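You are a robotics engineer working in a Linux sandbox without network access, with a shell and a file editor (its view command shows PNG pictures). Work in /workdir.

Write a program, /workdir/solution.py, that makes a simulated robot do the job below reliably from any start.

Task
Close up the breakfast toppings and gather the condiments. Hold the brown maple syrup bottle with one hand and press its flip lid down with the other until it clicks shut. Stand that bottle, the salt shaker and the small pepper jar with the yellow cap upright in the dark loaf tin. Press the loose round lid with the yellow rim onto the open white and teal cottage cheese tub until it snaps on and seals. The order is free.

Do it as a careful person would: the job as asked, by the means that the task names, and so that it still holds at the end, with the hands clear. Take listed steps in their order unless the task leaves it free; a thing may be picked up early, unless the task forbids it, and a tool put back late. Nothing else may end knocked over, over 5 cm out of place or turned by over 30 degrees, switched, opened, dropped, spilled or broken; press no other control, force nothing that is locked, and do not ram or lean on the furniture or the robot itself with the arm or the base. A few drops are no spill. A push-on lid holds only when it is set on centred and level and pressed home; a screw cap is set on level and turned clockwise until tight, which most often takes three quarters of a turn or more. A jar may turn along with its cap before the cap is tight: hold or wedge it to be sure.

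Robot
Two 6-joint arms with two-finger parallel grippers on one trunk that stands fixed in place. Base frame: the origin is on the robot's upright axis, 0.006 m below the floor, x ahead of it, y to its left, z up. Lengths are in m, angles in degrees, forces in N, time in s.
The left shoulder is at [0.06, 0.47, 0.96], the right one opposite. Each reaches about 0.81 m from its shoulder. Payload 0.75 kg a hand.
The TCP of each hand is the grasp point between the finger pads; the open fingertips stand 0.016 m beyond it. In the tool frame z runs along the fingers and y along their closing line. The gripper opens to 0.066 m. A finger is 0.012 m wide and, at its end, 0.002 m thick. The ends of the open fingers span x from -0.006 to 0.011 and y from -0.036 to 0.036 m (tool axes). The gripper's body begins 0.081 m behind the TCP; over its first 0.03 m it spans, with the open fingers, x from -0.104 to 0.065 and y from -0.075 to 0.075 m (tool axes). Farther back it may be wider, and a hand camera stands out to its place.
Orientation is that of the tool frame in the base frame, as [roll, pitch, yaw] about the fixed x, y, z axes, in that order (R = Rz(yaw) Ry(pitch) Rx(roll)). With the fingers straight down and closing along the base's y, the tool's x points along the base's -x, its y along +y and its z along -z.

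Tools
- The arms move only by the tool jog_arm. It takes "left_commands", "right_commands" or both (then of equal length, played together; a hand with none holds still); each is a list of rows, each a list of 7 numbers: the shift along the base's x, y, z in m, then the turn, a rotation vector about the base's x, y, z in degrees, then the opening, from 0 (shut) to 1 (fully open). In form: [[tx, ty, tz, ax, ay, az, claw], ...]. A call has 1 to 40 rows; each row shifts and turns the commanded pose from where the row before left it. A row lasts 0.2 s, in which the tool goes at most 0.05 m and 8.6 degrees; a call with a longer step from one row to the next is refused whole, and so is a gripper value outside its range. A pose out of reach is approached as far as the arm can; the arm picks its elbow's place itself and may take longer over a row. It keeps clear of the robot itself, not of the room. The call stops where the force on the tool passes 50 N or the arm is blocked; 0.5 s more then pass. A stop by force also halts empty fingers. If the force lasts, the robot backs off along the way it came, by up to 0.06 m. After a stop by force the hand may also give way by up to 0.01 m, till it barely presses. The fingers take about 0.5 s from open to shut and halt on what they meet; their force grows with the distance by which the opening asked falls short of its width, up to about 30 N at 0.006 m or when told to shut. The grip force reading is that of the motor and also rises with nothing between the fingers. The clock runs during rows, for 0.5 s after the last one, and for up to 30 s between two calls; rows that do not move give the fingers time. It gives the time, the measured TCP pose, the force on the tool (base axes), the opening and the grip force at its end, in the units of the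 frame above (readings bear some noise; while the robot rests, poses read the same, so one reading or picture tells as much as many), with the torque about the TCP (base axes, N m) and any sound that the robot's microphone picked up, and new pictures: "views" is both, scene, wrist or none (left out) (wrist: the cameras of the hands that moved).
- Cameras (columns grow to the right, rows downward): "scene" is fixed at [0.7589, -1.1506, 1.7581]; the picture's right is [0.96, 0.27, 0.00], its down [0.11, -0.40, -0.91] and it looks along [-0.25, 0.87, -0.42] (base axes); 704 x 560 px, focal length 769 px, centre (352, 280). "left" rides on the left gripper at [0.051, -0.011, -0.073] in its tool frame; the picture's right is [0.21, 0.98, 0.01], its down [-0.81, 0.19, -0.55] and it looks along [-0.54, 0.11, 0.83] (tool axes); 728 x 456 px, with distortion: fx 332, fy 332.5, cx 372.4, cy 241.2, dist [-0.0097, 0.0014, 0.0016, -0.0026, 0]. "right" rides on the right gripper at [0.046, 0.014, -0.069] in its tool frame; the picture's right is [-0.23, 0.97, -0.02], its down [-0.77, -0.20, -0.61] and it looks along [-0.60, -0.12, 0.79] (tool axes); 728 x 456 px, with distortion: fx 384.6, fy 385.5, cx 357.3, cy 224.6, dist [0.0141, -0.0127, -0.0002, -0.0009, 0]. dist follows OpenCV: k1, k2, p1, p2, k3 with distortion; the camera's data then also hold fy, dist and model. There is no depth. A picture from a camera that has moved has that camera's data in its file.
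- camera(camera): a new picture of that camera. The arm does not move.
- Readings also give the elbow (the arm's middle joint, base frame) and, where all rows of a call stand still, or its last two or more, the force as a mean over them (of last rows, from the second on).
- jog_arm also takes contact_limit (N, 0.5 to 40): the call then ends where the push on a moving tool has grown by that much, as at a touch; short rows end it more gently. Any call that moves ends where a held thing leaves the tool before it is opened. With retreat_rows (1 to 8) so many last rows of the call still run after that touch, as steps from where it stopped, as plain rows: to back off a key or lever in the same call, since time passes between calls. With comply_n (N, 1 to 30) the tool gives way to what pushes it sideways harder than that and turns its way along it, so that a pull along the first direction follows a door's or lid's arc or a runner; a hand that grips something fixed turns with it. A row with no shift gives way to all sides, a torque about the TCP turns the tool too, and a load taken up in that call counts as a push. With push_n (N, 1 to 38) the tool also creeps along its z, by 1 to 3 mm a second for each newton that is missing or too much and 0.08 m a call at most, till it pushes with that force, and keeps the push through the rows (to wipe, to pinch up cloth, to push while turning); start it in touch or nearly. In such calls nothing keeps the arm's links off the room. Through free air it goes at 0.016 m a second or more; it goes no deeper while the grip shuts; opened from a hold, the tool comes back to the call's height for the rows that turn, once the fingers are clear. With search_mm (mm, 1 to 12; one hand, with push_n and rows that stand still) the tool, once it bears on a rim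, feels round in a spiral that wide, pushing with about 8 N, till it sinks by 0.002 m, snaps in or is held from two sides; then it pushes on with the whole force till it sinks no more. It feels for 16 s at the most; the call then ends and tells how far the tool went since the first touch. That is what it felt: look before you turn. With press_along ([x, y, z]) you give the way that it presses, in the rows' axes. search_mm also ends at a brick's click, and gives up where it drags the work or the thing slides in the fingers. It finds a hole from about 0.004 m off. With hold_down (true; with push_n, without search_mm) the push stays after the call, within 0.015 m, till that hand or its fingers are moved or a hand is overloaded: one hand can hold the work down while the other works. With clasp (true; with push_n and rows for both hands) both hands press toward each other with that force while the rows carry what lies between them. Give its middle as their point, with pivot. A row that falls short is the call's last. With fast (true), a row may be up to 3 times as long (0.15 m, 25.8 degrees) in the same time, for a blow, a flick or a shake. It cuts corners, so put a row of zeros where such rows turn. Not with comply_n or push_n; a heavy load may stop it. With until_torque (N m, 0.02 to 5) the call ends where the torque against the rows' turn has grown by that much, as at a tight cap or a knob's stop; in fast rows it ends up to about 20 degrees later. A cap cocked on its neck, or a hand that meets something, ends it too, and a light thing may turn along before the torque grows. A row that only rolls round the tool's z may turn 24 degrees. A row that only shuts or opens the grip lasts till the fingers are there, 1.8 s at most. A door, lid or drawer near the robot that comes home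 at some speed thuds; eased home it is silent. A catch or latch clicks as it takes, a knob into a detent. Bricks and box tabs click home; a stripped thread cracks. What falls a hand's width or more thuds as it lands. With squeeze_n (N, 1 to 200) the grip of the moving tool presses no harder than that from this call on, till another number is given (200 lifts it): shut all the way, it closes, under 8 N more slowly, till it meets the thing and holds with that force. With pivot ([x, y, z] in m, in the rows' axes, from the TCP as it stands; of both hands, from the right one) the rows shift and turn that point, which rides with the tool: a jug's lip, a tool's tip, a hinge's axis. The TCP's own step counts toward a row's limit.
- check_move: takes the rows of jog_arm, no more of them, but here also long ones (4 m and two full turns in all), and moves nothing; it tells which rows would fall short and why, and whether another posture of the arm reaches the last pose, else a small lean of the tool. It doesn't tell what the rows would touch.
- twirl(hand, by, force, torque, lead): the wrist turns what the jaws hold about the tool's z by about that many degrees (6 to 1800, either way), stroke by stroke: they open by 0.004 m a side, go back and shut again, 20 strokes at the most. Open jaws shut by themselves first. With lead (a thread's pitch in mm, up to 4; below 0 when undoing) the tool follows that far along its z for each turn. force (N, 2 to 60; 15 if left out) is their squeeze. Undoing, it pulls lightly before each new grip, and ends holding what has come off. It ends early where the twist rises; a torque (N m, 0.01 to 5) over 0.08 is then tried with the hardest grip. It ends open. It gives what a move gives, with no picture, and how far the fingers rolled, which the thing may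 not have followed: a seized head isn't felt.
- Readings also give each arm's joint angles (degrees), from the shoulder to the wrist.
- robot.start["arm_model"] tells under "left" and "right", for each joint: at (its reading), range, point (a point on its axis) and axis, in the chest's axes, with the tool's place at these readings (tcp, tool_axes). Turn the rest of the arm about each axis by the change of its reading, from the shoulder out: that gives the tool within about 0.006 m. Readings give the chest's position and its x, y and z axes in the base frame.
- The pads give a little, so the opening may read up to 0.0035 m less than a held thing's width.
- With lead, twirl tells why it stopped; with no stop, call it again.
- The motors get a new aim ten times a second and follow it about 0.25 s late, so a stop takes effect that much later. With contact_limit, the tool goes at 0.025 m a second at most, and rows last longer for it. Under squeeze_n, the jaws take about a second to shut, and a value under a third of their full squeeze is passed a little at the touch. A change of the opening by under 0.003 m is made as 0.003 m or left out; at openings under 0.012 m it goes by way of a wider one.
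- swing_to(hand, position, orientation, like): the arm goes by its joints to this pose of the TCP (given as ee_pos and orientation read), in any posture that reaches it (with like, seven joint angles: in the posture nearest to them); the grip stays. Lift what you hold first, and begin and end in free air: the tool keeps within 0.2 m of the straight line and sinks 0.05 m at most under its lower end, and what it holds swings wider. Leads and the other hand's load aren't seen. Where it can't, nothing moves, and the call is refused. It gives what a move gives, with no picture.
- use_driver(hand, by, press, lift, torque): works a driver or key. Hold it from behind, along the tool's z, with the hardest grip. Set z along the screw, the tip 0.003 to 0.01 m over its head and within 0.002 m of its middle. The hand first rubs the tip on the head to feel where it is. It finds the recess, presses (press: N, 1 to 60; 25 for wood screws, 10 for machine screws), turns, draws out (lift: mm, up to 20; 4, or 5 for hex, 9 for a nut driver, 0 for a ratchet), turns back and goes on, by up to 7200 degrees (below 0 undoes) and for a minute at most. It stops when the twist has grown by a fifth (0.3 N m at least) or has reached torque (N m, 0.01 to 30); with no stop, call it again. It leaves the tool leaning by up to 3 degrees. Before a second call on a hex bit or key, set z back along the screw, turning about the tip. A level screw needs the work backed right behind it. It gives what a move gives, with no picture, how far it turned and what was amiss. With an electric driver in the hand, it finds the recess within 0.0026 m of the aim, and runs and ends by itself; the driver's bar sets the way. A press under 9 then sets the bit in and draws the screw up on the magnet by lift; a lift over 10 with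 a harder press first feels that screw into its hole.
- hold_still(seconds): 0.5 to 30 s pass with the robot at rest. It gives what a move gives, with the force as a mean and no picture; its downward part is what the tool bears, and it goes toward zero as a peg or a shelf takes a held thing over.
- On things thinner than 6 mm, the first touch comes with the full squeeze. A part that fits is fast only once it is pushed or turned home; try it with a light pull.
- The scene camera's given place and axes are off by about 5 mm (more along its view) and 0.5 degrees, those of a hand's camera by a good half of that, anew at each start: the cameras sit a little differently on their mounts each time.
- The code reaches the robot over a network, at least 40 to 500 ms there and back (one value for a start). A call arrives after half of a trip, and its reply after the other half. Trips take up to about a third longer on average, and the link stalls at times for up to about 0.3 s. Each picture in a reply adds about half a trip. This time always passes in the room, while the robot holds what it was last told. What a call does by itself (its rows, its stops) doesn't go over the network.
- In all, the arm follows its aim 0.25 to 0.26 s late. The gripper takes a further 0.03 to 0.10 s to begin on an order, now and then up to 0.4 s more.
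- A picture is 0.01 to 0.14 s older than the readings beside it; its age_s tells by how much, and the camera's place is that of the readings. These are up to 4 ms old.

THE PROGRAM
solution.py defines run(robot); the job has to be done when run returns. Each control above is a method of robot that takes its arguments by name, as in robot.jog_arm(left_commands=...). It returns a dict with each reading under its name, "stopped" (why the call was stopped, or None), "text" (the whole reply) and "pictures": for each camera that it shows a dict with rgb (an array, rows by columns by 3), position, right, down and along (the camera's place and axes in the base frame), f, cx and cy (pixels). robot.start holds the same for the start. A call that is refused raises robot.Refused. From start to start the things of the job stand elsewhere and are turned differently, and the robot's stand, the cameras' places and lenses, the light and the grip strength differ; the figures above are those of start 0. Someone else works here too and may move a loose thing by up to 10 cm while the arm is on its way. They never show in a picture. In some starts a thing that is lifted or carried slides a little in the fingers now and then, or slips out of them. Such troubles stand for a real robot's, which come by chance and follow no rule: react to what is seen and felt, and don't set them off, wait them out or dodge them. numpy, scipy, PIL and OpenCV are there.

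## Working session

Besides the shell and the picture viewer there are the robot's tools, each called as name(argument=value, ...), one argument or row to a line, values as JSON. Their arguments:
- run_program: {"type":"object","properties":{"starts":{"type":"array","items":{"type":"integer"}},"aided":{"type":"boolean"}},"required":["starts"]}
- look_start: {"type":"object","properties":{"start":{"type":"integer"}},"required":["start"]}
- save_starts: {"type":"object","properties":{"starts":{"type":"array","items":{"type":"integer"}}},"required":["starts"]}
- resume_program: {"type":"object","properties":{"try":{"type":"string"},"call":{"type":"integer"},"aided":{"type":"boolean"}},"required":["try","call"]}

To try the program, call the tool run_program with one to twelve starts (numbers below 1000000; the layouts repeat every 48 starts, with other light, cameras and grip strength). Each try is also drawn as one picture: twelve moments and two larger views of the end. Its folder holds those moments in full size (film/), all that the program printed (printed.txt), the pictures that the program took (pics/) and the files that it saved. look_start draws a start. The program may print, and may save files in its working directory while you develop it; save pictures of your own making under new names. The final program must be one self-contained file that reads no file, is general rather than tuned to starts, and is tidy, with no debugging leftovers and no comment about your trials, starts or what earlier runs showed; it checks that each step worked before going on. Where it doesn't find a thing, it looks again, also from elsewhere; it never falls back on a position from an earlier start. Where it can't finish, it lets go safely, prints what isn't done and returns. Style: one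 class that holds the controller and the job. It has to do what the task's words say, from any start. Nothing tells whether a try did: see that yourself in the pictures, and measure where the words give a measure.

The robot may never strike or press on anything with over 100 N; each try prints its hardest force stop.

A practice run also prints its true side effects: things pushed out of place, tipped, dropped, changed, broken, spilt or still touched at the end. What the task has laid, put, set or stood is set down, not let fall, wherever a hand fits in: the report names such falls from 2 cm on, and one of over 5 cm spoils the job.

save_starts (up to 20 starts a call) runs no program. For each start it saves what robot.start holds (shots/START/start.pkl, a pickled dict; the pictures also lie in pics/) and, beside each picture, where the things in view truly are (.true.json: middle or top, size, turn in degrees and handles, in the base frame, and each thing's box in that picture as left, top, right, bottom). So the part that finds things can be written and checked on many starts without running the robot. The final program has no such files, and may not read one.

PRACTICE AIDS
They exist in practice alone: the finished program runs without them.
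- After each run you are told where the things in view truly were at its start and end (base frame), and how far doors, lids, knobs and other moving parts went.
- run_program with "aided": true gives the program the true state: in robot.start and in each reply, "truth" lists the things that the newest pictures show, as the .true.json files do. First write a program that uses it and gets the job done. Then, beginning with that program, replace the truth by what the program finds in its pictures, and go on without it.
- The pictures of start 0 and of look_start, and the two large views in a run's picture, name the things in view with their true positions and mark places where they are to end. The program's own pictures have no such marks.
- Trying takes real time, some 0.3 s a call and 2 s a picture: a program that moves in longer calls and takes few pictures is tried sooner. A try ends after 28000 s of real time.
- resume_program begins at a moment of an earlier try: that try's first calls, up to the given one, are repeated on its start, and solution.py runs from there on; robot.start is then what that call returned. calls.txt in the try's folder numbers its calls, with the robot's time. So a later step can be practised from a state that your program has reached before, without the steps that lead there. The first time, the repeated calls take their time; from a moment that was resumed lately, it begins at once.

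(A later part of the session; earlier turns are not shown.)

```bash
cd /workdir/dev && cat parts/40_things.py
```

```text
#CONSTANTS

# Colours as ranges of log brightness, log red/green and log green/blue, relative to the counter.
COLOURS = {None: ((0, 0, 0), (0, 0, 0)), "white": ((0.0, -0.18, -0.16), (2, 0.06, 0.02)),
           "pale": ((-0.45, -0.15, -0.15), (0.35, 0.08, 0.05)), "grey": ((-2, -0.15, -0.15), (0.05, 0.1, 0.1)),
           "dark": ((-1.1, -0.08, -0.16), (-0.27, 0.08, 0.03)),
           "yellow": ((-0.5, -0.02, 0.25), (2, 0.25, 3)), "orange": ((-0.6, 0.2, 0.35), (2, 0.6, 3)),
           "brown": ((-1.0, 0.08, 0.03), (0, 0.5, 1))}

# Shapes as rings from the foot up: height, half length and half width in mm, squareness, whether the
# ring shows as an edge, and the colour from there to the next ring.
SHAPES = {
    "tin": ((2, 117, 52, 20, True, "dark"), (70, 130, 66, 20, False, None), (74, 134.7, 70, 16, True, None),
            (75.5, 126, 61.5, 24, True, "dark")),
    "bottle": ((2, 37, 23.5, 2.6, True, None), (45, 37.5, 23.5, 2.6, False, "brown"),
               (108, 38.8, 24.2, 2.6, False, "brown"), (157, 18.5, 18.5, 2, False, None),
               (164, 20, 20, 2, True, "orange"), (178, 20, 20, 2, True, "orange")),
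    "tub": ((1, 38.5, 38.5, 2, True, None), (15, 40, 40, 2, False, "white"), (118, 48.3, 48.3, 2, True, "white")),
    "lid": ((1, 52.2, 52.2, 2, True, "yellow"), (9, 52, 52, 2, True, "yellow"), (8.2, 41.5, 41.5, 2, True, None),
            (8.2, 36.5, 36.5, 2, True, "white")),
    "jar": ((4, 22, 22, 2, True, None), (78, 22.8, 22.8, 2, False, None), (92, 21, 21, 2, True, "yellow"),
            (110.5, 20.3, 20.3, 2, True, "yellow")),
    "salt": ((3, 18, 18, 2, True, "pale"), (57, 17.5, 17.5, 2, True, "grey"), (74, 17.5, 17.5, 2, True, "grey"),
             (85, 17.8, 17.8, 2, True, None), (92, 9, 9, 2, False, None)),
    "flap": ((-4, 20, 20, 2, True, "orange"), (4, 20, 20, 2, True, "orange"))}
SHAPES["shut bottle"] = (*SHAPES["bottle"][:-1], (186.5, 20, 20, 2, True, "orange"))

# Half length, half width and height of the things, which grow with the workplace: these are their
# sizes on a counter of the height FULL_SCALE.
SIZES = {"tin": (0.1347, 0.07, 0.0755), "bottle": (0.0388, 0.0248, 0.1793), "tub": (0.0483, 0.0483, 0.1178),
         "lid": (0.0528, 0.0528, 0.0103), "jar": (0.0232, 0.0232, 0.1115), "salt": (0.0227, 0.0227, 0.0948)}
FULL_SCALE, TIN_FLOOR = 0.928, 0.005
HINGE = np.array([0, 0.0199, 0.1803])
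#FUNCTIONS

def mesh(thing):
    return shape_mesh("shut bottle" if thing.name == "bottle" and thing.flap < 10 * DEG else thing.name)


@cache
def shape_mesh(name):
    """Rings of points over a shape, with its normals and its directions round and up."""
    rings, circle = SHAPES[name], heading(np.arange(0.5, 40) * np.pi / 20)
    rings = ((rings[0][0], 1, 1, 2, False, rings[0][5]), *rings, (rings[-1][0], 1, 1, 2, False, None))
    loops = [(circle / np.linalg.norm(circle, power, axis=1)[:, None] * [x, y, 0] + z * UP) / 1000
             for z, x, y, power, _, _ in rings]
    rows = []
    for low, high, below, above in zip(loops, loops[1:], rings, rings[1:]):
        count = round(np.linalg.norm(high - low, axis=1).mean() / (0.004 + rings[1][1] / 12000))
        parts = [((step + 0.5) / count, False, below[5]) for step in range(count)]
        for part, crease, colour in parts + [(0, True, None)] * below[4] + [(1, True, None)] * above[4]:
            points = low + part * (high - low)
            around = unit(np.roll(points, -1, 0) - np.roll(points, 1, 0))
            rows.append((points, np.cross(around, high - low), around, unit(high - low), crease, COLOURS[colour]))
    return [np.array(column) for column in zip(*rows)]


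def outline(thing, eye):
    """What an eye sees of a thing, in the thing's own frame: edges with their directions, and spots
    with their colours."""
    points, normals, around, upward, crease, colour = mesh(thing)
    facing = (((eye - thing.position) @ thing.axes / thing.size - points) * normals).sum(2)
    onward = np.roll(facing, -1, 1)
    rim, front = (facing * onward < 0) & ~crease[:, None], (facing > 0) & crease[:, None]
    part = (facing[rim] / (facing[rim] - onward[rim]))[:, None]
    sides = points[rim] + part * (np.roll(points, -1, 1)[rim] - points[rim])
    creases, once = np.unique(points[front].round(5), axis=0, return_index=True)
    rows, columns = np.nonzero((facing > 0) & colour.any((1, 2))[:, None])
    chosen = np.linspace(0, len(rows) - 1, min(len(rows), 47)).astype(int)
    return (np.vstack([sides, creases]), np.vstack([upward[rim], around[front][once]]),
            points[rows[chosen], columns[chosen]], colour[rows[chosen]])


def edge_layers(image):
    """Cosine and sine of twice the edges' direction, scaled by how much an edge stands out."""
    x, y = cv2.Scharr(image, -1, 1, 0, scale=1 / 32), cv2.Scharr(image, -1, 0, 1, scale=1 / 32)
    xx, yy, xy = (cv2.transform(both, np.ones((1, 3))) for both in (x * x, y * y, x * y))
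    strength = 0.5 * (xx + yy) + blur(xx + yy, 2.5) + 0.03**2
    return blur(cv2.merge([(yy - xx) / strength, -2 * xy / strength]), 0.8)


def flap_pose(bottle, angle):
    """The middle and the axes of the bottle's flip lid when it stands open by an angle."""
    axes = bottle.axes @ rotation([-angle, 0, 0])
    return bottle.position + bottle.size[2] * (bottle.axes @ HINGE + axes @ [0, -0.0207, 0.0025]), axes


def changed(thing, **changes):
    return SimpleNamespace(**{**vars(thing), **changes})


def fit_of(thing):
    return thing.fit


def middle(thing):
    return thing.position + mesh(thing)[0][-1, 0, 2] / 2 * thing.size[2] * thing.axes[:, 2]


def tub_top(tub):
    return tub.position + tub.size[2] * SIZES["tub"][2] * UP


def tilt(thing):
    return np.arccos(np.clip(thing.axes[2, 2], -1, 1))


def moved(thing, shift=0.0, turn=np.eye(3), pivot=None):
    """A thing shifted, and turned about a pivot or its middle."""
    pivot = middle(thing) if pivot is None else pivot
    return changed(thing, position=pivot + turn @ (thing.position - pivot) + shift, axes=turn @ thing.axes)

#INIT
        self.things = {}
        self.random = np.random.default_rng(0)
#BODY

    # ---------------------------------------------------------------- finding things

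    def rate(self, thing, views, grain, positions, frames):
        """How well poses near a thing's own fit the pictures, seen `grain` metres to a pixel.

        Gives for each pose the summed fit and how many views' worth of the thing was in sight.
        """
        fit, sight = np.zeros((2, len(positions)))
        for view in views:
            limit = np.array(view.rgb.shape[1::-1])
            distance = np.linalg.norm(middle(thing) - view.position)
            corners = project(view, thing.position + mesh(thing)[0][::3, ::10] * thing.size @ thing.axes.T)
            if (sample(view.free, corners / 4) > distance).mean() < 0.2:
                continue
            edges, directions, spots, colours = outline(thing, view.position)
            pixels = project(view, positions[:, None] + np.vstack([edges, spots]) @ frames.swapaxes(-1, -2))
            ends = project(view, thing.position + np.array([edges, edges + 0.001 * directions]) * thing.size @ thing.axes.T)
            slants = heading(2 * bearing(ends[1] - ends[0]))[:, :2]
            shrink = max(1.0, grain * view.lens[0, 0] / distance)
            low = np.clip(pixels.min(0).min(0) - 6 * shrink, 0, limit - 40).astype(int)
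            high = np.clip(pixels.max(0).max(0) + 6 * shrink, low + 40, limit).astype(int)
            size = np.ceil((high - low) / shrink).astype(int)
            image = cv2.resize(view.rgb[low[1]:high[1], low[0]:high[0]], size, interpolation=cv2.INTER_AREA)
            image = np.log((blur(image / self.grey[view.camera], 0.6) + 0.15) / 1.15)
            seen, count = sample(view.free, pixels / 4) > distance, len(edges)
            pixels = (pixels - low + 0.5) * size / (high - low) - 0.5
            along = (sample(edge_layers(image), pixels[:, :count]) * slants).sum(2)
            fit += (along * seen[:, :count]).mean(1)
            sight += seen[:, :count].mean(1)
            if len(spots):
                red, green, blue = cv2.split(sample(image, pixels[:, count:]))
                tint = np.array([(red + green + blue) / 3, red - green, green - blue])
                inside = np.minimum(tint - colours.T[:, :1], colours.T[:, 1:] - tint).min(0)
                fit += 0.15 * (np.clip(inside / 0.04, -1, 1) * seen[:, count:]).mean(1)
        return fit, sight

    def refine(self, thing, views, shift, turn, grains, stretch=0.0, pivot=None):
        """Improve a thing's pose and size by trying random changes of about the given sizes."""
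        spread = np.r_[shift, turn, stretch, stretch]
        for grain in grains:
            centre = middle(thing) if pivot is None else pivot
            changes = self.random.normal(size=(60, 8)) * spread
            changes = np.vstack([changes, -changes])
            turns = Rotation.from_rotvec(changes[:, 3:6]).as_matrix()
            fit, _ = self.rate(thing, views, grain, centre + turns @ (thing.position - centre) + changes[:, :3],
                               turns @ thing.axes * thing.size * np.exp(changes[:, None, [6, 6, 7]]))
            best = changes[np.argsort(-fit)[:14]]
            step, spread = best.mean(0), 0.3 * spread + 0.7 * np.sqrt((best**2).mean(0))
            thing = changed(moved(thing, step[:3], rotation(step[3:6]), centre), size=thing.size * np.exp(step[[6, 6, 7]]))
        return self.judge(thing, views)

    def judge(self, thing, views):
        fit, sight = self.rate(thing, views, 0.0015, thing.position[None], thing.axes * thing.size)
        return changed(thing, fit=fit[0] / (sight[0] + 0.2 * len(views)**0.5), sight=sight[0])

    def unhidden(self, views, thing):
        """The views with those parts struck out in which other things stand before a thing."""
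        result = []
        for view in views:
            free = view.free.copy()
            for other in self.things.values():
                nearer = (np.linalg.norm((other.position - view.position)[:2])
                          < np.linalg.norm((thing.position - view.position)[:2]))
                if (other.position[2] > thing.position[2] + 0.08 or nearer and other.name not in (thing.name, "tin", "lid")
                        and thing.position[2] < other.position[2] + 0.08):
                    pixels = project(view, other.position + mesh(other)[0] * other.size @ other.axes.T)
                    cv2.fillConvexPoly(free, cv2.convexHull(np.int32(pixels.reshape(-1, 2) / 4)), 0)
            result.append(changed(view, free=free))
        return result

    def support(self, name, points):
        """The height at which a thing would rest at some points."""
        height = np.where(points @ self.inward > self.edge, self.counter, PLATFORM_TOP)
        if name == "tin":
            return height
        tin = self.things["tin"]
        inside = (np.abs((points - tin.position) @ tin.axes) < tin.size * SIZES["tin"])[..., :2].all(-1)
        if name == "lid":
            top = tub_top(self.things["tub"])
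            height = np.where(np.linalg.norm((points - top)[..., :2], axis=-1) < 0.035, top[2] - 0.004, height)
        return np.where(inside, self.counter + TIN_FLOOR, height)

    def search(self, thing, views, allowed, stretch=0.0):
        """The place among the allowed cells of the map where a thing fits best, resting as it does now."""
        length, width, height = SIZES[thing.name]
        grain = 0.002 + 0.045 * length
        yaws = np.linspace(0, np.pi, max(1, round(2 * (length - width) / grain - 2)), endpoint=False)
        if np.sin(tilt(thing)) > 0.2:
            grain = 0.0045
            yaws = np.arange(0, 2 * np.pi, 6 * grain / max(height, 2 * length))
        spots = level_grid(MAP_LOW, MAP_HIGH, 1.7 * grain, middle(thing)[2] - self.support(thing.name, middle(thing)))
        spots = spots[on_map(allowed, spots)]
        spots[:, 2] += self.support(thing.name, spots)
        tiles = spots[:, :2] // (0.04 + 14 * grain)
        found = [self.judge(thing, views)]
        for tile in np.unique(tiles, axis=0):
            own, guesses = spots[(tiles == tile).all(1)], []
            for yaw in yaws:
                guess = moved(thing, own.mean(0) - middle(thing), rot_z(yaw))
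                positions = guess.position + own - own.mean(0)
                fit, sight = self.rate(guess, views, grain, positions, guess.axes * thing.size)
                fit /= sight + 1
                guesses.append(changed(guess, position=positions[fit.argmax()], fit=fit.max()))
            found.append(max(guesses, key=fit_of))
        found.sort(key=fit_of, reverse=True)
        return max((self.fit_resting(guess, views, stretch, True) for guess in found[:5]
                    if guess.fit >= 0.6 * found[0].fit - 0.1), key=fit_of)

    def fit_resting(self, thing, views, stretch=0.0, turn=False):
        """Fit a thing where it rests: its place and, if asked, its size and how it is turned."""
        length, width, _ = SIZES[thing.name]
        turn = turn and (length != width or np.sin(tilt(thing)) > 0.2)
        return self.refine(thing, self.unhidden(views, thing), (0.004, 0.004, 0), (0, 0, turn * min(0.007 / length, 0.18)),
                           np.geomspace(0.002 + 0.03 * length, 0.001, 9), stretch)

    def find_flap(self, bottle, views):
        """The bottle turned so that its hinge is where the open flip lid shows, with that lid's angle."""
        def flap(turn, angle, grain):
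            guess = changed(bottle, axes=bottle.axes @ rot_z(turn * DEG), flap=angle * DEG)
            position, axes = flap_pose(guess, guess.flap)
            lid = changed(bottle, name="flap", position=position, axes=axes)
            fit, sight = self.rate(lid, views, grain, position[None], axes * lid.size)
            return fit[0] / (sight[0] + 0.3), turn, angle, guess

        _, turn, angle, _ = max(flap(turn, angle, 0.004) for turn in (0, 180) for angle in range(6, 151, 12))
        for step in (6, 3, 1.5):
            _, turn, angle, best = max(flap(turn + a * step, angle + b * step, 0.0005 * step)
                                         for a, b in product((-1, 0, 1), repeat=2))
        if angle < 12:
            return changed(bottle, flap=max(angle, 1) * DEG)
        return best

    def find_things(self):
        """Search the map's taken cells within the arms' reach for all things of the job."""
        grid = level_grid(MAP_LOW, MAP_HIGH, CELL, self.counter)
        reach = np.min([np.linalg.norm((grid - SHOULDER[hand][0])[..., :2], axis=2) for hand in HANDS], 0)
        depth = CELL * ndimage.distance_transform_edt(ndimage.maximum_filter(self.clutter, 9))
        allowed = (reach < 0.78) & (grid @ self.inward > self.edge + 0.015) & (depth < 0.15)
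        self.things = {}
        for name, (_, width, _) in SIZES.items():
            guess = SimpleNamespace(name=name, position=self.counter * UP, axes=np.eye(3),
                                    size=np.full(3, self.counter / FULL_SCALE), flap=2.0 * (name == "bottle"))
            thing = self.search(guess, self.views, allowed & (depth > max(0.8 * width - 0.02, 0)),
                                0.04 if name == "salt" else 0.01)
            self.things[name] = changed(thing, usual=thing.fit)
            allowed &= np.linalg.norm(grid - thing.position, axis=2) > width + 0.01
        self.things["bottle"] = self.find_flap(self.things["bottle"], self.views)
```

```bash
cd /workdir/dev && cat parts/50_plan.py
```

```text
#CONSTANTS

# The top of the trunk's platform, its front and its half width.
PLATFORM_TOP, PLATFORM_FRONT, PLATFORM_SIDE = 0.833, 0.18, 0.6

# The tilts at which things that have fallen come to rest: lying, or leaning on something.
FALLEN = {"salt": (93, 60, 30), "jar": (90, 60, 30), "bottle": (90, 65, 45, 25)}
#FUNCTIONS

def outside(*distances):
    """The distance to a box, given the distances beyond its faces along each axis."""
    distances = np.array(distances)
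    return np.sqrt((np.maximum(distances, 0)**2).sum(0)) + np.minimum(distances.max(0), 0)


def distance_to(thing, points):
    x, y, z = np.moveaxis((points - thing.position) @ thing.axes / thing.size, -1, 0)
    length, width, height = SIZES[thing.name]
    if thing.name == "tin":
        wall = outside(np.abs(x) - length + 0.03, np.abs(y) - width + 0.03) - 0.03
        inner = np.interp(z, (0.005, height), (0.024, 0.009))
        return thing.size[0] * outside(np.maximum(wall, -inner - wall), z - height)
    if thing.name == "bottle":
        length, width = (np.interp(z, (0.108, 0.157), (half, 0.02)) for half in (length, width))
    distance = thing.size[0] * outside(np.hypot(np.maximum(np.abs(x) - length + width, 0), y) - width,
                                       np.abs(z - height / 2) - height / 2)
    if thing.name == "bottle" and thing.flap > 0:
        centre, axes = flap_pose(thing, thing.flap)
        x, y, z = np.moveaxis((points - centre) @ axes, -1, 0)
        return np.minimum(distance, outside(np.hypot(x, y) - 0.022, np.abs(z) - 0.005))
    return distance


def skin(thing):
    """Points spread over a thing."""
    return thing.position + mesh(thing)[0][:, ::5].reshape(-1, 3) * thing.size @ thing.axes.T


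def carried(thing, pose):
    """A thing that is given in the tool frame, in the base frame."""
    return changed(thing, position=pose[0] + pose[1] @ thing.position, axes=pose[1] @ thing.axes)


def in_tool(thing, pose):
    return changed(thing, position=(thing.position - pose[0]) @ pose[1], axes=pose[1].T @ thing.axes)


def strain(path):
    """A cost for postures near the joints' limits or with a straight wrist."""
    low = np.where(np.arange(6) == 4, 22 * DEG, JOINT_LOW)
    return 2 * np.exp(-np.minimum(path - low, JOINT_HIGH - path) / DEG / [5, 5, 10, 5, 7, 5]).sum(-1)


def squeeze(gap, scale=0.008):
    """A cost for passing close to something."""
    return 4 * np.exp(np.minimum(-gap / scale, 20))

#INIT
        self.load = dict.fromkeys(HANDS)
        self.clutter_gaps = {}
        self.doubts = set()
#BODY

    # ---------------------------------------------------------------- planning moves

    def map_obstacles(self):
        """Keep the distances to what stands on the counter besides the things of the job."""
        grid = level_grid(MAP_LOW, MAP_HIGH, CELL, self.counter)
        foreign = grid @ self.inward > self.edge + 0.015
        for thing in self.things.values():
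            foreign &= ~ndimage.binary_fill_holes(distance_to(thing, grid) < 0.035)
        for low, high in ((0.02, 0.04), (0.05, 0.07), (0.08, CLUTTER_HEIGHT)):
            taken = ndimage.binary_opening(foreign & (self.clutter > low), np.ones((5, 5)))
            self.clutter_gaps[high] = np.float32(CELL * ndimage.distance_transform_edt(~taken) - 0.015)

    def crowding(self, hand, path, opening, load=None, touch=(), other=None, scale=0.008):
        """For each posture, a cost for how near the arm and its load come to anything.

        The fingers may meet what `touch` names. `other` holds the balls of the other arm.
        """
        balls = np.array([self.arm_balls(hand, q, width)[:-4] for q, width in zip(path, np.broadcast_to(opening, len(path)))])
        if load:
            points = np.array([skin(carried(load, forward(self.shoulder[hand], q))) for q in path])
            balls = np.concatenate([balls, np.pad(points, ((0, 0), (0, 0), (0, 1)))], 1)
        points, radii = balls[..., :3], balls[..., 3]
        x, y, z = np.moveaxis(points, -1, 0)
        gaps = {name: distance_to(thing, points) for name, thing in self.things.items()}
        gaps["counter"] = outside(self.edge - points @ self.inward, z - self.counter)
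        gaps["platform"] = outside(x - PLATFORM_FRONT, np.abs(y) - PLATFORM_SIDE, z - PLATFORM_TOP)
        gaps["head"] = np.hypot(x + 0.19, y) - 0.1
        if other is not None:
            gaps["arm"] = (cdist(other[:, :3], points.reshape(-1, 3)) - other[:, 3:]).min(0).reshape(x.shape)
        for name in set(touch) & set(gaps):
            gaps[name][:, :2 * len(FINGER)] = 1
        clutter = np.min([outside(on_map(layer, points), z - self.counter - height)
                          for height, layer in self.clutter_gaps.items()], 0)
        return (squeeze((np.min(list(gaps.values()), 0) - radii).min(1), scale)
                + np.clip(2 - (clutter - radii).min(1) / 0.01, 0, 4))

    def trace(self, hand, poses):
        """The postures for a row of tool poses, or None unless the arm passes smoothly through them."""
        path = []
        for position, axes in poses:
            q = inverse(self.shoulder[hand], position, axes)
            if q is None or q[4] < 15 * DEG or (path and np.abs(q - path[-1]).max() > 50 * DEG):
                return None
            path.append(q)

    def balls(self, hand):
        return self.arm_balls(hand, self.posture(hand), self.reading[hand + "_width"])

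    def way_cost(self, hand, path):
        """The cost of a free move: its length, its nearness to things and the tilt of its load."""
        load, path = self.load[hand], np.array(path)
        cost = self.crowding(hand, path, max(self.opening[hand], self.reading[hand + "_width"]), load,
                             other=self.balls(OTHER[hand]), scale=0.012)
        cost = cost + 10 * np.maximum(cost - 3, 0) + 0.2 * strain(path)
        if load and load.name != "lid":
            up = UP @ self.pose(hand)[1]
            tilts = np.array([np.linalg.norm(forward(self.shoulder[hand], q)[1] @ up - UP) for q in path])
            cost += (tilts / 0.45)**4
        return (cost + 0.05).sum()

    def go(self, hand, goal):
        """Move freely to a posture: up and in as far as needed, across, and down again."""
        start, step = self.posture(hand), 0.025 if self.load[hand] else 0.04
        ends = []
        for q in (start, goal):
            position = forward(self.shoulder[hand], q)[0]
            paths = (self.straight_path(hand, q, position + rise * UP - back * heading(q[0]), step=0.025)
                     for rise, back in product((0, 0.05, 0.1, 0.16, 0.24), (0, 0.07, 0.15)))
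            ends.append([(self.way_cost(hand, path), path) for path in paths if path])
        best, route = np.inf, None
        for (leave, out), (arrive, back) in sorted(product(*ends), key=lambda pair: pair[0][0] + pair[1][0]):
            if leave + arrive < best:
                across = self.joint_path(hand, out[-1], back[-1], step)
                if leave + arrive + 0.05 * len(across) < best:
                    cost = leave + arrive + self.way_cost(hand, across)
                    if cost < best:
                        best, route = cost, out + across + back[::-1] + [goal]
        require(best < 80, "no free way for the arm")
        self.move(hand, route, rest=1)

    def move(self, hand, path, **options):
        require(path, "a move is out of reach")
        done = self.follow({hand: path}, **options)
        if not self.load[hand] and "left the tool" in (self.reading["stopped"] or ""):
            done = self.follow({hand: path[-1:]}, **options)
        require(done, f"a move fell short: {self.reading['stopped']}")

    def line(self, hand, position, axes=None, step=0.015, tolerance=None):
        """Move the tool in a straight line."""
        path = self.straight_path(hand, self.posture(hand), position, axes, step)
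        self.move(hand, path, rest=2 if tolerance else 0)
        if tolerance:
            self.settle(hand, path[-1], tolerance)

    def park(self, hand):
        home = inverse(SHOULDER[hand], SHOULDER[hand][0] + [0.22, 0, 0.27], tool_axes(0, 10 * DEG))
        if np.abs(self.posture(hand) - home).max() > 5 * DEG:
            self.go(hand, home)

    # ---------------------------------------------------------------- looking again

    def viewpoints(self, hand, target, distance, count):
        """Postures from which a hand's camera sees a point from different sides, with their costs."""
        options, radial = [], bearing(target - SHOULDER[hand][0])
        sight = unit([0, 0, 0.03] - self.mount[hand])
        for turn, lean, roll, far in self.random.uniform((-1.3, 0, -2.8, 0), (1.3, 1.2, 2.8, 1), (400, 4)):
            axes = tool_axes(radial + turn, lean, roll)
            path = self.trace(hand, [(target - axes @ (self.mount[hand] + (distance + 0.4 * far**3) * sight), axes)])
            if path is not None:
                slant = np.arccos(-(axes @ sight)[2])
                options.append((6 * far**3 + (abs(slant - 0.55) / 0.35)**3, path[0], axes @ sight))
        if not options:
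            return []
        costs, postures, sights = map(np.array, zip(*options))
        costs += strain(postures) + self.crowding(hand, postures, OPENING, scale=0.03)**3
        chosen, q = [], self.posture(hand)
        for _ in range(count):
            best = (costs + 0.3 * np.abs(postures - q).max(1)).argmin()
            q = postures[best]
            chosen.append((costs[best], q))
            costs += 3 * np.maximum(1 - np.linalg.norm(sights - sights[best], axis=1) / 0.8, 0)
        return [option for option in chosen if option[0] < 15]

    def look_at(self, target, distance=0.25, count=2, hand=None):
        """Picture a point from several sides."""
        hand = hand or min(HANDS, key=lambda hand: np.linalg.norm(target - SHOULDER[hand][0]))
        views = []
        self.opening[hand] = OPENING
        for _, q in self.viewpoints(hand, target, distance, count):
            self.go(hand, q)
            views += self.take_pictures([hand], scene=not views)
        return views

    def search_near(self, thing, views, radius):
        """Search for a thing round the place where it is thought to be."""
        grid = level_grid(MAP_LOW, MAP_HIGH, CELL, middle(thing)[2])
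        solid = (grid @ self.inward > self.edge) | (np.abs(grid[..., :2]) < (PLATFORM_FRONT, PLATFORM_SIDE)).all(2)
        return self.search(thing, views, solid & (np.linalg.norm(grid - middle(thing), axis=2) < radius))

    def notice(self, views):
        """Follow things that the pictures show to have moved. Tells whether there are any."""
        noticed = False
        for name, thing in self.things.items():
            here = self.fit_resting(thing, views)
            if here.sight > 0.5 and here.fit < 0.6 * thing.usual:
                found = self.search_near(thing, self.unhidden(views, thing), 0.12)
                if (found.fit > max(0.7 * thing.usual, here.fit + 0.15)
                        and np.linalg.norm(found.position - thing.position) > 0.008):
                    self.things[name], noticed = found, True
                    self.doubts.add(name)
        return noticed

    def locate(self, name, hand=None):
        """Find a thing anew from near by. If it is not there, look farther round and for it lying."""
        self.doubts.discard(name)
        thing, views = self.things[name], []
        guesses = [thing]
        for radius, distance, count in ((0.03, 0.24, 2), (0.15, 0.3, 3), (0.33, 0.38, 3)):
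            views += self.look_at(middle(thing), distance, count, hand)
            found = max((self.search_near(guess, views, radius) for guess in guesses), key=fit_of)
            if found.fit > (0.6 if self.in_tin(found) else 0.75) * thing.usual:
                if name in FALLEN and tilt(found) > 0.2:
                    found = self.refine(found, views, [0.002] * 3, [0.05] * 3, np.geomspace(0.003, 0.001, 12))
                self.things[name] = self.find_flap(found, views) if found.flap else found
                self.notice(views)
                return
            foot = np.r_[middle(thing)[:2], self.support(name, middle(thing))]
            guesses = [changed(thing, position=foot + thing.size[0] * SIZES[name][1] * np.sin(angle * DEG) * UP
                               - SIZES[name][2] / 2 * np.sin(angle * DEG) * heading(np.pi / 2), axes=rotation([-angle * DEG, 0, 0]))
                       for angle in (0, *FALLEN.get(name, ()))]
        raise RuntimeError(f"the {name} is not to be seen")
```

```bash
cd /workdir/dev && cat parts/60_carry.py parts/70_flap.py
```

```text
#CONSTANTS

# Where things are gripped: the height, the width there, the leans of the tool, and the step between
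# the sides from which it may come.
GRIPS = {"jar": ((0.072, 0.046, range(0, 76, 15), 20),), "salt": ((0.068, 0.037, range(0, 76, 15), 20),),
         "bottle": ((0.1, 0.0495, (50, 60, 70, 80), 180), (0.169, 0.04, range(0, 76, 15), 20))}
PAD = 0.009
#FUNCTIONS

def grip_pose(thing, grip, back=0.0, rise=0.0):
    """The tool's pose for a grip on a thing, drawn back along itself or raised."""
    axes = thing.axes @ tool_axes(grip.side, grip.lean, grip.roll)
    point = thing.position + grip.height * thing.size[2] * thing.axes[:, 2]
    return point + rise * UP - (PAD + back) * axes[:, 2], axes


def righting(axes):
    """The shortest turn that sets some axes upright."""
    across = np.cross(axes[:, 2], UP)
    return across / np.sinc(np.arccos(min(axes[2, 2], 1.0)) / np.pi)


def stand_off(thing, grip):
    """How far the tool has to be drawn back for the fingers to be clear of a thing."""
    length, _, height = SIZES[thing.name]
    return 0.025 + min((height - grip.height) / max(np.cos(grip.lean), 0.1), length / max(np.sin(grip.lean), 0.1))


def pair_cost(pick, place):
    """The cost of two like grips; endless where the wrist would have to roll the long way round."""
    return pick.cost + place.cost if abs(pick.path[0, 5] - place.path[0, 5]) < 160 * DEG else np.inf

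#INIT
        self.put_back = None
#BODY

    # ---------------------------------------------------------------- carrying things

    def lift_height(self, thing):
        return SIZES["tin"][2] * thing.size[2] + 0.02 if self.in_tin(thing) else 0.03

    def in_tin(self, thing):
        return self.support(thing.name, middle(thing)) == self.counter + TIN_FLOOR

    def grips(self, thing, hands=HANDS, wanted=None):
        """The usable grips on a thing as it stands. Grips that hold it alike have the same key."""
        known, self.things = self.things, {**self.things, thing.name: thing}
        found, lift = {}, self.lift_height(thing)
        for hand, (height, width, leans, step), roll in product(hands, GRIPS[thing.name], (0, 180)):
            for lean, side in product(leans, range(0, 360, step)):
                key = (hand, height, lean, roll, side * (thing.name == "bottle"))
                if wanted is not None and key not in wanted:
                    continue
                grip = SimpleNamespace(hand=hand, height=height, width=width * thing.size[0], thing=thing,
                                       side=side * DEG, lean=lean * DEG, roll=roll * DEG)
                path = self.trace(hand, (grip_pose(thing, grip, *offset) for offset in (
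                    (0, lift), (0, 0), (stand_off(thing, grip) / 2, 0), (stand_off(thing, grip), 0))))
                if path is not None:
                    grip.path = path
                    grip.cost = (strain(path).max() + 0.3 * (lean / 45 - 0.7)**2
                                 + self.crowding(hand, path, grip.width + 0.018, touch=[thing.name]).max())
                    if grip.cost < (found[key].cost if key in found else 7):
                        found[key] = grip
        self.things = known
        return found

    def standing_cost(self, thing):
        """A cost for how near a thing would stand to others."""
        points = skin(thing)
        gap = min(distance_to(other, points).min() for other in self.things.values() if other.name != thing.name)
        return squeeze(gap, 0.006 if self.in_tin(thing) else 0.015)

    def free_stands(self, thing, yaws):
        """Poses between the arms in which a thing may be stood for a while, with their costs."""
        along = np.cross(UP, self.inward)
        spots = [(self.edge + depth) * self.inward + side * along + self.counter * UP
                 for depth, side in product((0.055, 0.1, 0.145), np.arange(-0.25, 0.26, 0.05))]
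        spots = [(8 * max(np.linalg.norm(spot - SHOULDER[hand][0]) - 0.5 for hand in HANDS), spot) for spot in spots
                 if min(on_map(layer, spot) for layer in self.clutter_gaps.values()) > 0.05]
        spots += [(4, np.array([PLATFORM_FRONT - 0.06, y, PLATFORM_TOP])) for y in (-0.06, 0.06)]
        stands = [(cost, changed(thing, position=spot, axes=rot_z(yaw))) for (cost, spot), yaw in product(spots, yaws)]
        stands = [(cost + 3 * self.standing_cost(stand), stand) for cost, stand in stands if not self.in_tin(stand)]
        return sorted((option for option in stands if option[0] < 6), key=first)

    def best_carry(self, picks, goals):
        """The cheapest pair of like grips on a thing where it is and at one of its goals."""
        best = (np.inf, None, None)
        for cost, goal in sorted(goals, key=first):
            wanted = {key for key, pick in picks.items() if cost + pick.cost + 0.3 < best[0]}
            for key, place in self.grips(goal, {key[0] for key in wanted}, wanted).items():
                best = min(best, (cost + pair_cost(picks[key], place), picks[key], place), key=first)
        return best

    def plan_carry(self, name, goals):
        """Grips that take a thing to a goal, or else to a stand from which it can go on."""
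        thing = self.things[name]
        picks = self.grips(thing)
        best = self.best_carry(picks, goals)
        if best[0] > 6:
            places = {}
            for cost, goal in sorted(goals, key=first)[:24]:
                for key, place in self.grips(goal).items():
                    places[key] = min(places.get(key, np.inf), cost + place.cost)
            floor = 3 + min(places.values(), default=np.inf) + min((pick.cost for pick in picks.values()), default=np.inf)
            for cost, stand in self.free_stands(thing, np.arange(8 if name == "bottle" else 1) * 45 * DEG)[:40]:
                if floor + cost + 1 < best[0]:
                    grips = self.grips(stand)
                    onward = min((grip.cost + places.get(key, np.inf) for key, grip in grips.items()), default=np.inf)
                    for key in grips.keys() & picks.keys():
                        total = 3 + cost + pair_cost(picks[key], grips[key]) + onward
                        best = min(best, (total, picks[key], grips[key]), key=first)
        require(best[1], f"no grip takes the {name} to its place")
        return best

    def confirm(self, name, hand):
        """Check from close by that nothing was moved, and give the thing as this hand's camera sees it."""
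        thing, views = self.things[name], self.take_pictures([hand], scene=True)
        require(not self.notice(views), "something was moved")
        seen = self.fit_resting(thing, [view for view in views if view.camera == hand])
        shift = seen.position - thing.position
        require(seen.sight < 0.4 or seen.fit > 0.4 * thing.usual and np.linalg.norm(shift) < 0.015,
                f"the {name} is not where it was")
        self.things[name] = moved(thing, np.clip(2 * seen.sight - 0.6, 0, 1) * shift)
        return self.things[name]

    def grasp(self, grip):
        hand, name = grip.hand, grip.thing.name
        self.park(OTHER[hand])
        self.opening[hand] = OPENING
        self.go(hand, grip.path[-1])
        thing = self.confirm(name, hand)
        self.opening[hand] = min(grip.width + 0.02, OPENING)
        self.line(hand, *grip_pose(thing, grip, stand_off(thing, grip) - 0.01), tolerance=0.002)
        self.line(hand, *grip_pose(thing, grip), step=0.01, tolerance=0.0012)
        width = self.set_fingers(hand, 0)
        require(abs(width - grip.width) < 0.009, f"the fingers missed the {name}")

    def release(self, hand, back):
        """Open the fingers a little and draw them back."""
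        self.load[hand] = None
        self.set_fingers(hand, self.reading[hand + "_width"] + 0.018)
        position, axes = self.pose(hand)
        self.line(hand, position - back * axes[:, 2], step=0.01)

    def check_load(self, hand):
        """Measure how the carried thing sits in the fingers, in case it has slid."""
        views = self.take_pictures([hand], scene=True)
        load, (position, axes), pads = self.load[hand], self.pose(hand), np.array([0, 0, PAD])
        require(self.reading[hand + "_width"] > 0.002, f"the {load.name} slipped out")
        require(not self.notice(views), "something was moved")
        views = [changed(view, position=(view.position - position) @ axes, axes=axes.T @ view.axes) for view in views]

        def slide(fit):
            return np.linalg.norm(skin(fit) - skin(load), axis=1).max()

        fits = (self.refine(moved(load, 0, rot_y(turn), pads), views, (0.005, 0.001, 0.005), (0.01, 0.08, 0.01),
                            np.geomspace(0.003, 0.0006, 14), pivot=pads) for turn in (0, 0, -0.35, 0.35))
        best = max(fits, key=lambda fit: fit.fit - 2 * slide(fit))
        if best.fit > max(0.5 * load.usual, self.judge(load, views).fit + 0.05) and slide(best) > 0.005:
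            self.load[hand] = best

    def set_down(self, place):
        """Stand the carried thing upright where a grip has it, and see that it stays there."""
        hand, goal = place.hand, place.thing
        self.go(hand, place.path[0])
        self.check_load(hand)
        axes, load = grip_pose(goal, place)[1], self.load[hand]
        axes = rotation(righting(axes @ load.axes)) @ axes
        position = goal.position - axes @ load.position
        self.line(hand, position + self.lift_height(goal) * UP, axes, tolerance=0.003)
        self.line(hand, position + 0.012 * UP, axes, step=0.012, tolerance=0.002)
        self.line(hand, position - 0.003 * UP, axes, step=0.004)
        self.things[goal.name] = goal
        self.release(hand, stand_off(goal, place))
        self.placed.add(goal.name)
        self.locate(goal.name, hand)

    def pick_up(self, pick):
        self.grasp(pick)
        self.placed.discard(pick.thing.name)
        thing = self.things.pop(pick.thing.name)
        self.load[pick.hand] = in_tool(thing, self.pose(pick.hand))
        return thing

    def carry(self, name, goals):
        """Take a thing one stage towards the best of its goals."""
        _, pick, place = self.plan_carry(name, goals)
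        thing = self.pick_up(pick)
        self.put_back = partial(self.set_down, pick)
        self.line(pick.hand, *grip_pose(thing, pick, rise=self.lift_height(thing)), step=0.008)
        self.set_down(place)

    def plan_righting(self, thing):
        """A grip on a fallen thing, and the stages in which it is tipped up over its foot."""
        side, (height, width, _, _) = bearing(-thing.axes[2]), GRIPS[thing.name][-1]
        pivot = thing.position + thing.size[0] * SIZES[thing.name][1] * thing.axes @ heading(side)
        ways = []
        for swing, x, y in product(range(-180, 181, 45), *[(0, -0.03, 0.03)] * 2):
            stages = [moved(thing, part * np.array([x, y, 0]), rot_z(part**1.5 * swing * DEG) @ rotation(part * righting(thing.axes)), pivot)
                      for part in np.linspace(0, 1, 10)]
            ground = self.support(thing.name, stages[-1].position + 0.035 * heading(np.arange(6.0)))
            if np.ptp(ground) == 0:
                stages[-1].position[2] = ground[0]
                ways.append((max(map(self.standing_cost, stages[5:])) + abs(swing) / 120 + 300 * height * np.hypot(x, y), stages))
        best = (np.inf, None, None)
        for (cost, stages), hand, lean, roll in product(sorted(ways, key=first), HANDS, range(30, 106, 15), (0, 180)):
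            if cost < best[0]:
                grip = SimpleNamespace(hand=hand, height=height, width=width * thing.size[0], thing=thing, side=side, lean=lean * DEG, roll=roll * DEG)
                back = stand_off(thing, grip)
                poses = [grip_pose(thing, grip, back), *(grip_pose(stage, grip) for stage in stages), grip_pose(stages[-1], grip, back), grip_pose(stages[-1], grip, rise=self.lift_height(stages[-1]))]
                cost += self.steps_cost(hand, [(*pose, grip.width + 0.012) for pose in poses], [thing.name])
                if cost < best[0]:
                    best = (cost, changed(grip, path=self.trace(hand, poses)[::-1]), stages)
        require(best[0] < 30, f"the {thing.name} cannot be stood up")
        return best

    def stand_up(self, name):
        _, grip, stages = self.plan_righting(self.things[name])
        self.pick_up(grip)
        self.put_back = None
        for stage in stages[1:]:
            self.line(grip.hand, *grip_pose(stage, grip, rise=0.003), step=0.008)
        self.set_down(changed(grip, thing=stages[-1]))

    def slots(self, name):
        """Poses of a thing in the tin, with costs that fill the tin from its far end."""
        tin, thing = self.things["tin"], self.things[name]
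        away = min((tin.position - SHOULDER[hand][0] for hand in HANDS), key=np.linalg.norm)
        axes = tin.axes if away @ tin.axes[:, 0] > 0 else tin.axes @ rot_z(np.pi)
        yaws, sides = (range(0, 360, 20), [0]) if name == "bottle" else ([0], [-0.01, 0, 0.01])
        later = sum(other != name and not self.in_tin(self.things[other]) for other in GRIPS)
        slots = []
        for x, y, yaw in product(np.arange(0.072, 0.058 * later - 0.075, -0.012), sides, yaws):
            slot = changed(thing, position=tin.position + axes @ (tin.size * [x, y, TIN_FLOOR]), axes=axes @ rot_z(yaw * DEG))
            cost = self.standing_cost(slot)
            if cost < 2:
                slots.append((2 * cost + 30 * (0.072 - x) * (later > 0), slot))
        return sorted(slots, key=first)[:60]
#CONSTANTS

# The way of the fingertips that shuts the flip lid: behind and above its hinge.
SWEEP = ((0.058, 0.045), (0.058, -0.004), (0.036, 0.002), (0.018, 0.018), (0.0, 0.028), (-0.016, 0.026), (-0.026, 0.02),
         (-0.029, 0.014))
#FUNCTIONS

def sweep_poses(bottle, stance):
    axes = bottle.axes @ stance
    return [(bottle.position + bottle.axes @ (HINGE * bottle.size[2] + [0, y * bottle.size[2], z])
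             - FINGERTIP * axes[:, 2], axes) for y, z in SWEEP]

#BODY

    # ---------------------------------------------------------------- the bottle's flip lid

    def plan_shutting(self, bottle):
        """The cheapest grip on the bottle with a stance in which the other hand shuts its lid."""
        holds = self.grips(bottle, wanted=set(product(HANDS, *zip(GRIPS["bottle"][0][:1]), GRIPS["bottle"][0][2], (0, 180), (0, 180))))
        holds = sorted(holds.values(), key=lambda grip: grip.cost)
        known, self.things = self.things, {**self.things, "bottle": bottle}
        best = (np.inf, None, None)
        for hand, turn, lean, roll in product({OTHER[grip.hand] for grip in holds}, range(-45, 46, 15), (35, 45, 55, 65), (0, 180)):
            stance = tool_axes((turn - 90) * DEG, lean * DEG, roll * DEG)
            ramp = np.arctan2(-stance[1, 2], -stance[2, 2]) - roll / 15 * DEG
            path = self.trace(hand, sweep_poses(bottle, stance)) if ramp > bottle.flap - 112 * DEG else None
            if path is not None:
                for hold in holds:
                    cost = hold.cost + strain(path).max() + (turn / 45)**2 + (lean / 50)**4
                    if hold.hand != hand and cost < best[0]:
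                        other = self.arm_balls(hold.hand, hold.path[1], hold.width)
                        cost += self.crowding(hand, path, 0, touch=["bottle"], other=other).max()
                        best = min(best, (cost, hold, stance), key=first)
        self.things = known
        return best

    def push(self, hand, force, towards=None, rest=3):
        """Bear down with the fingertips, at rest or on a level way."""
        path = [] if towards is None else self.straight_path(
            hand, self.posture(hand), np.r_[towards[:2], self.pose(hand)[0][2]], step=0.008)
        self.follow({hand: path or []}, rest, push_n=force, press_along=[0, 0, -1])

    def press(self, hand):
        """Press down ever harder until something clicks, and tell whether it did.

        The arm relaxes before it rises, so that the fingertips drag nothing along.
        """
        for force in (12, 22, 30, 35):
            self.push(hand, force, rest=18)
            clicked = "click" in self.heard or "snap" in self.heard
            if clicked:
                break
        self.push(hand, 12, rest=12)
        self.push(hand, 1, rest=18)
        self.line(hand, self.pose(hand)[0] + 0.04 * UP)
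        return clicked

    def shut_bottle(self):
        """Hold the bottle where both hands reach it, swing its lid over and press it until it clicks."""
        bottle = self.things["bottle"]
        cost, hold, stance = self.plan_shutting(bottle)
        if cost > 4:
            goals, least = [], cost - 2
            for own, stand in self.free_stands(bottle, np.arange(-40, 221, 20) * DEG):
                if own < least:
                    goals.append((own + self.plan_shutting(stand)[0], stand))
                    least = min(least, goals[-1][0])
            if least < cost - 2:
                self.carry("bottle", [(2 * own, stand) for own, stand in goals if own < min(least + 2, cost - 2)])
                return
        require(hold, "the bottle cannot be reached with both hands")
        self.grasp(hold)
        hand = OTHER[hold.hand]
        self.opening[hand] = 0.03
        self.go(hand, self.trace(hand, sweep_poses(bottle, stance))[0])
        bottle = self.confirm("bottle", hand)
        self.set_fingers(hand, 0)
        self.heard = ""
        for position, axes in sweep_poses(bottle, stance)[1:]:
            self.line(hand, position, axes, step=0.006)
        if self.press(hand) or bottle.flap < 4 * DEG:
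            self.things["bottle"] = changed(bottle, flap=0)
        self.park(hand)
        self.release(hold.hand, stand_off(bottle, hold))
        require(self.things["bottle"].flap == 0, "the flip lid did not click")
```

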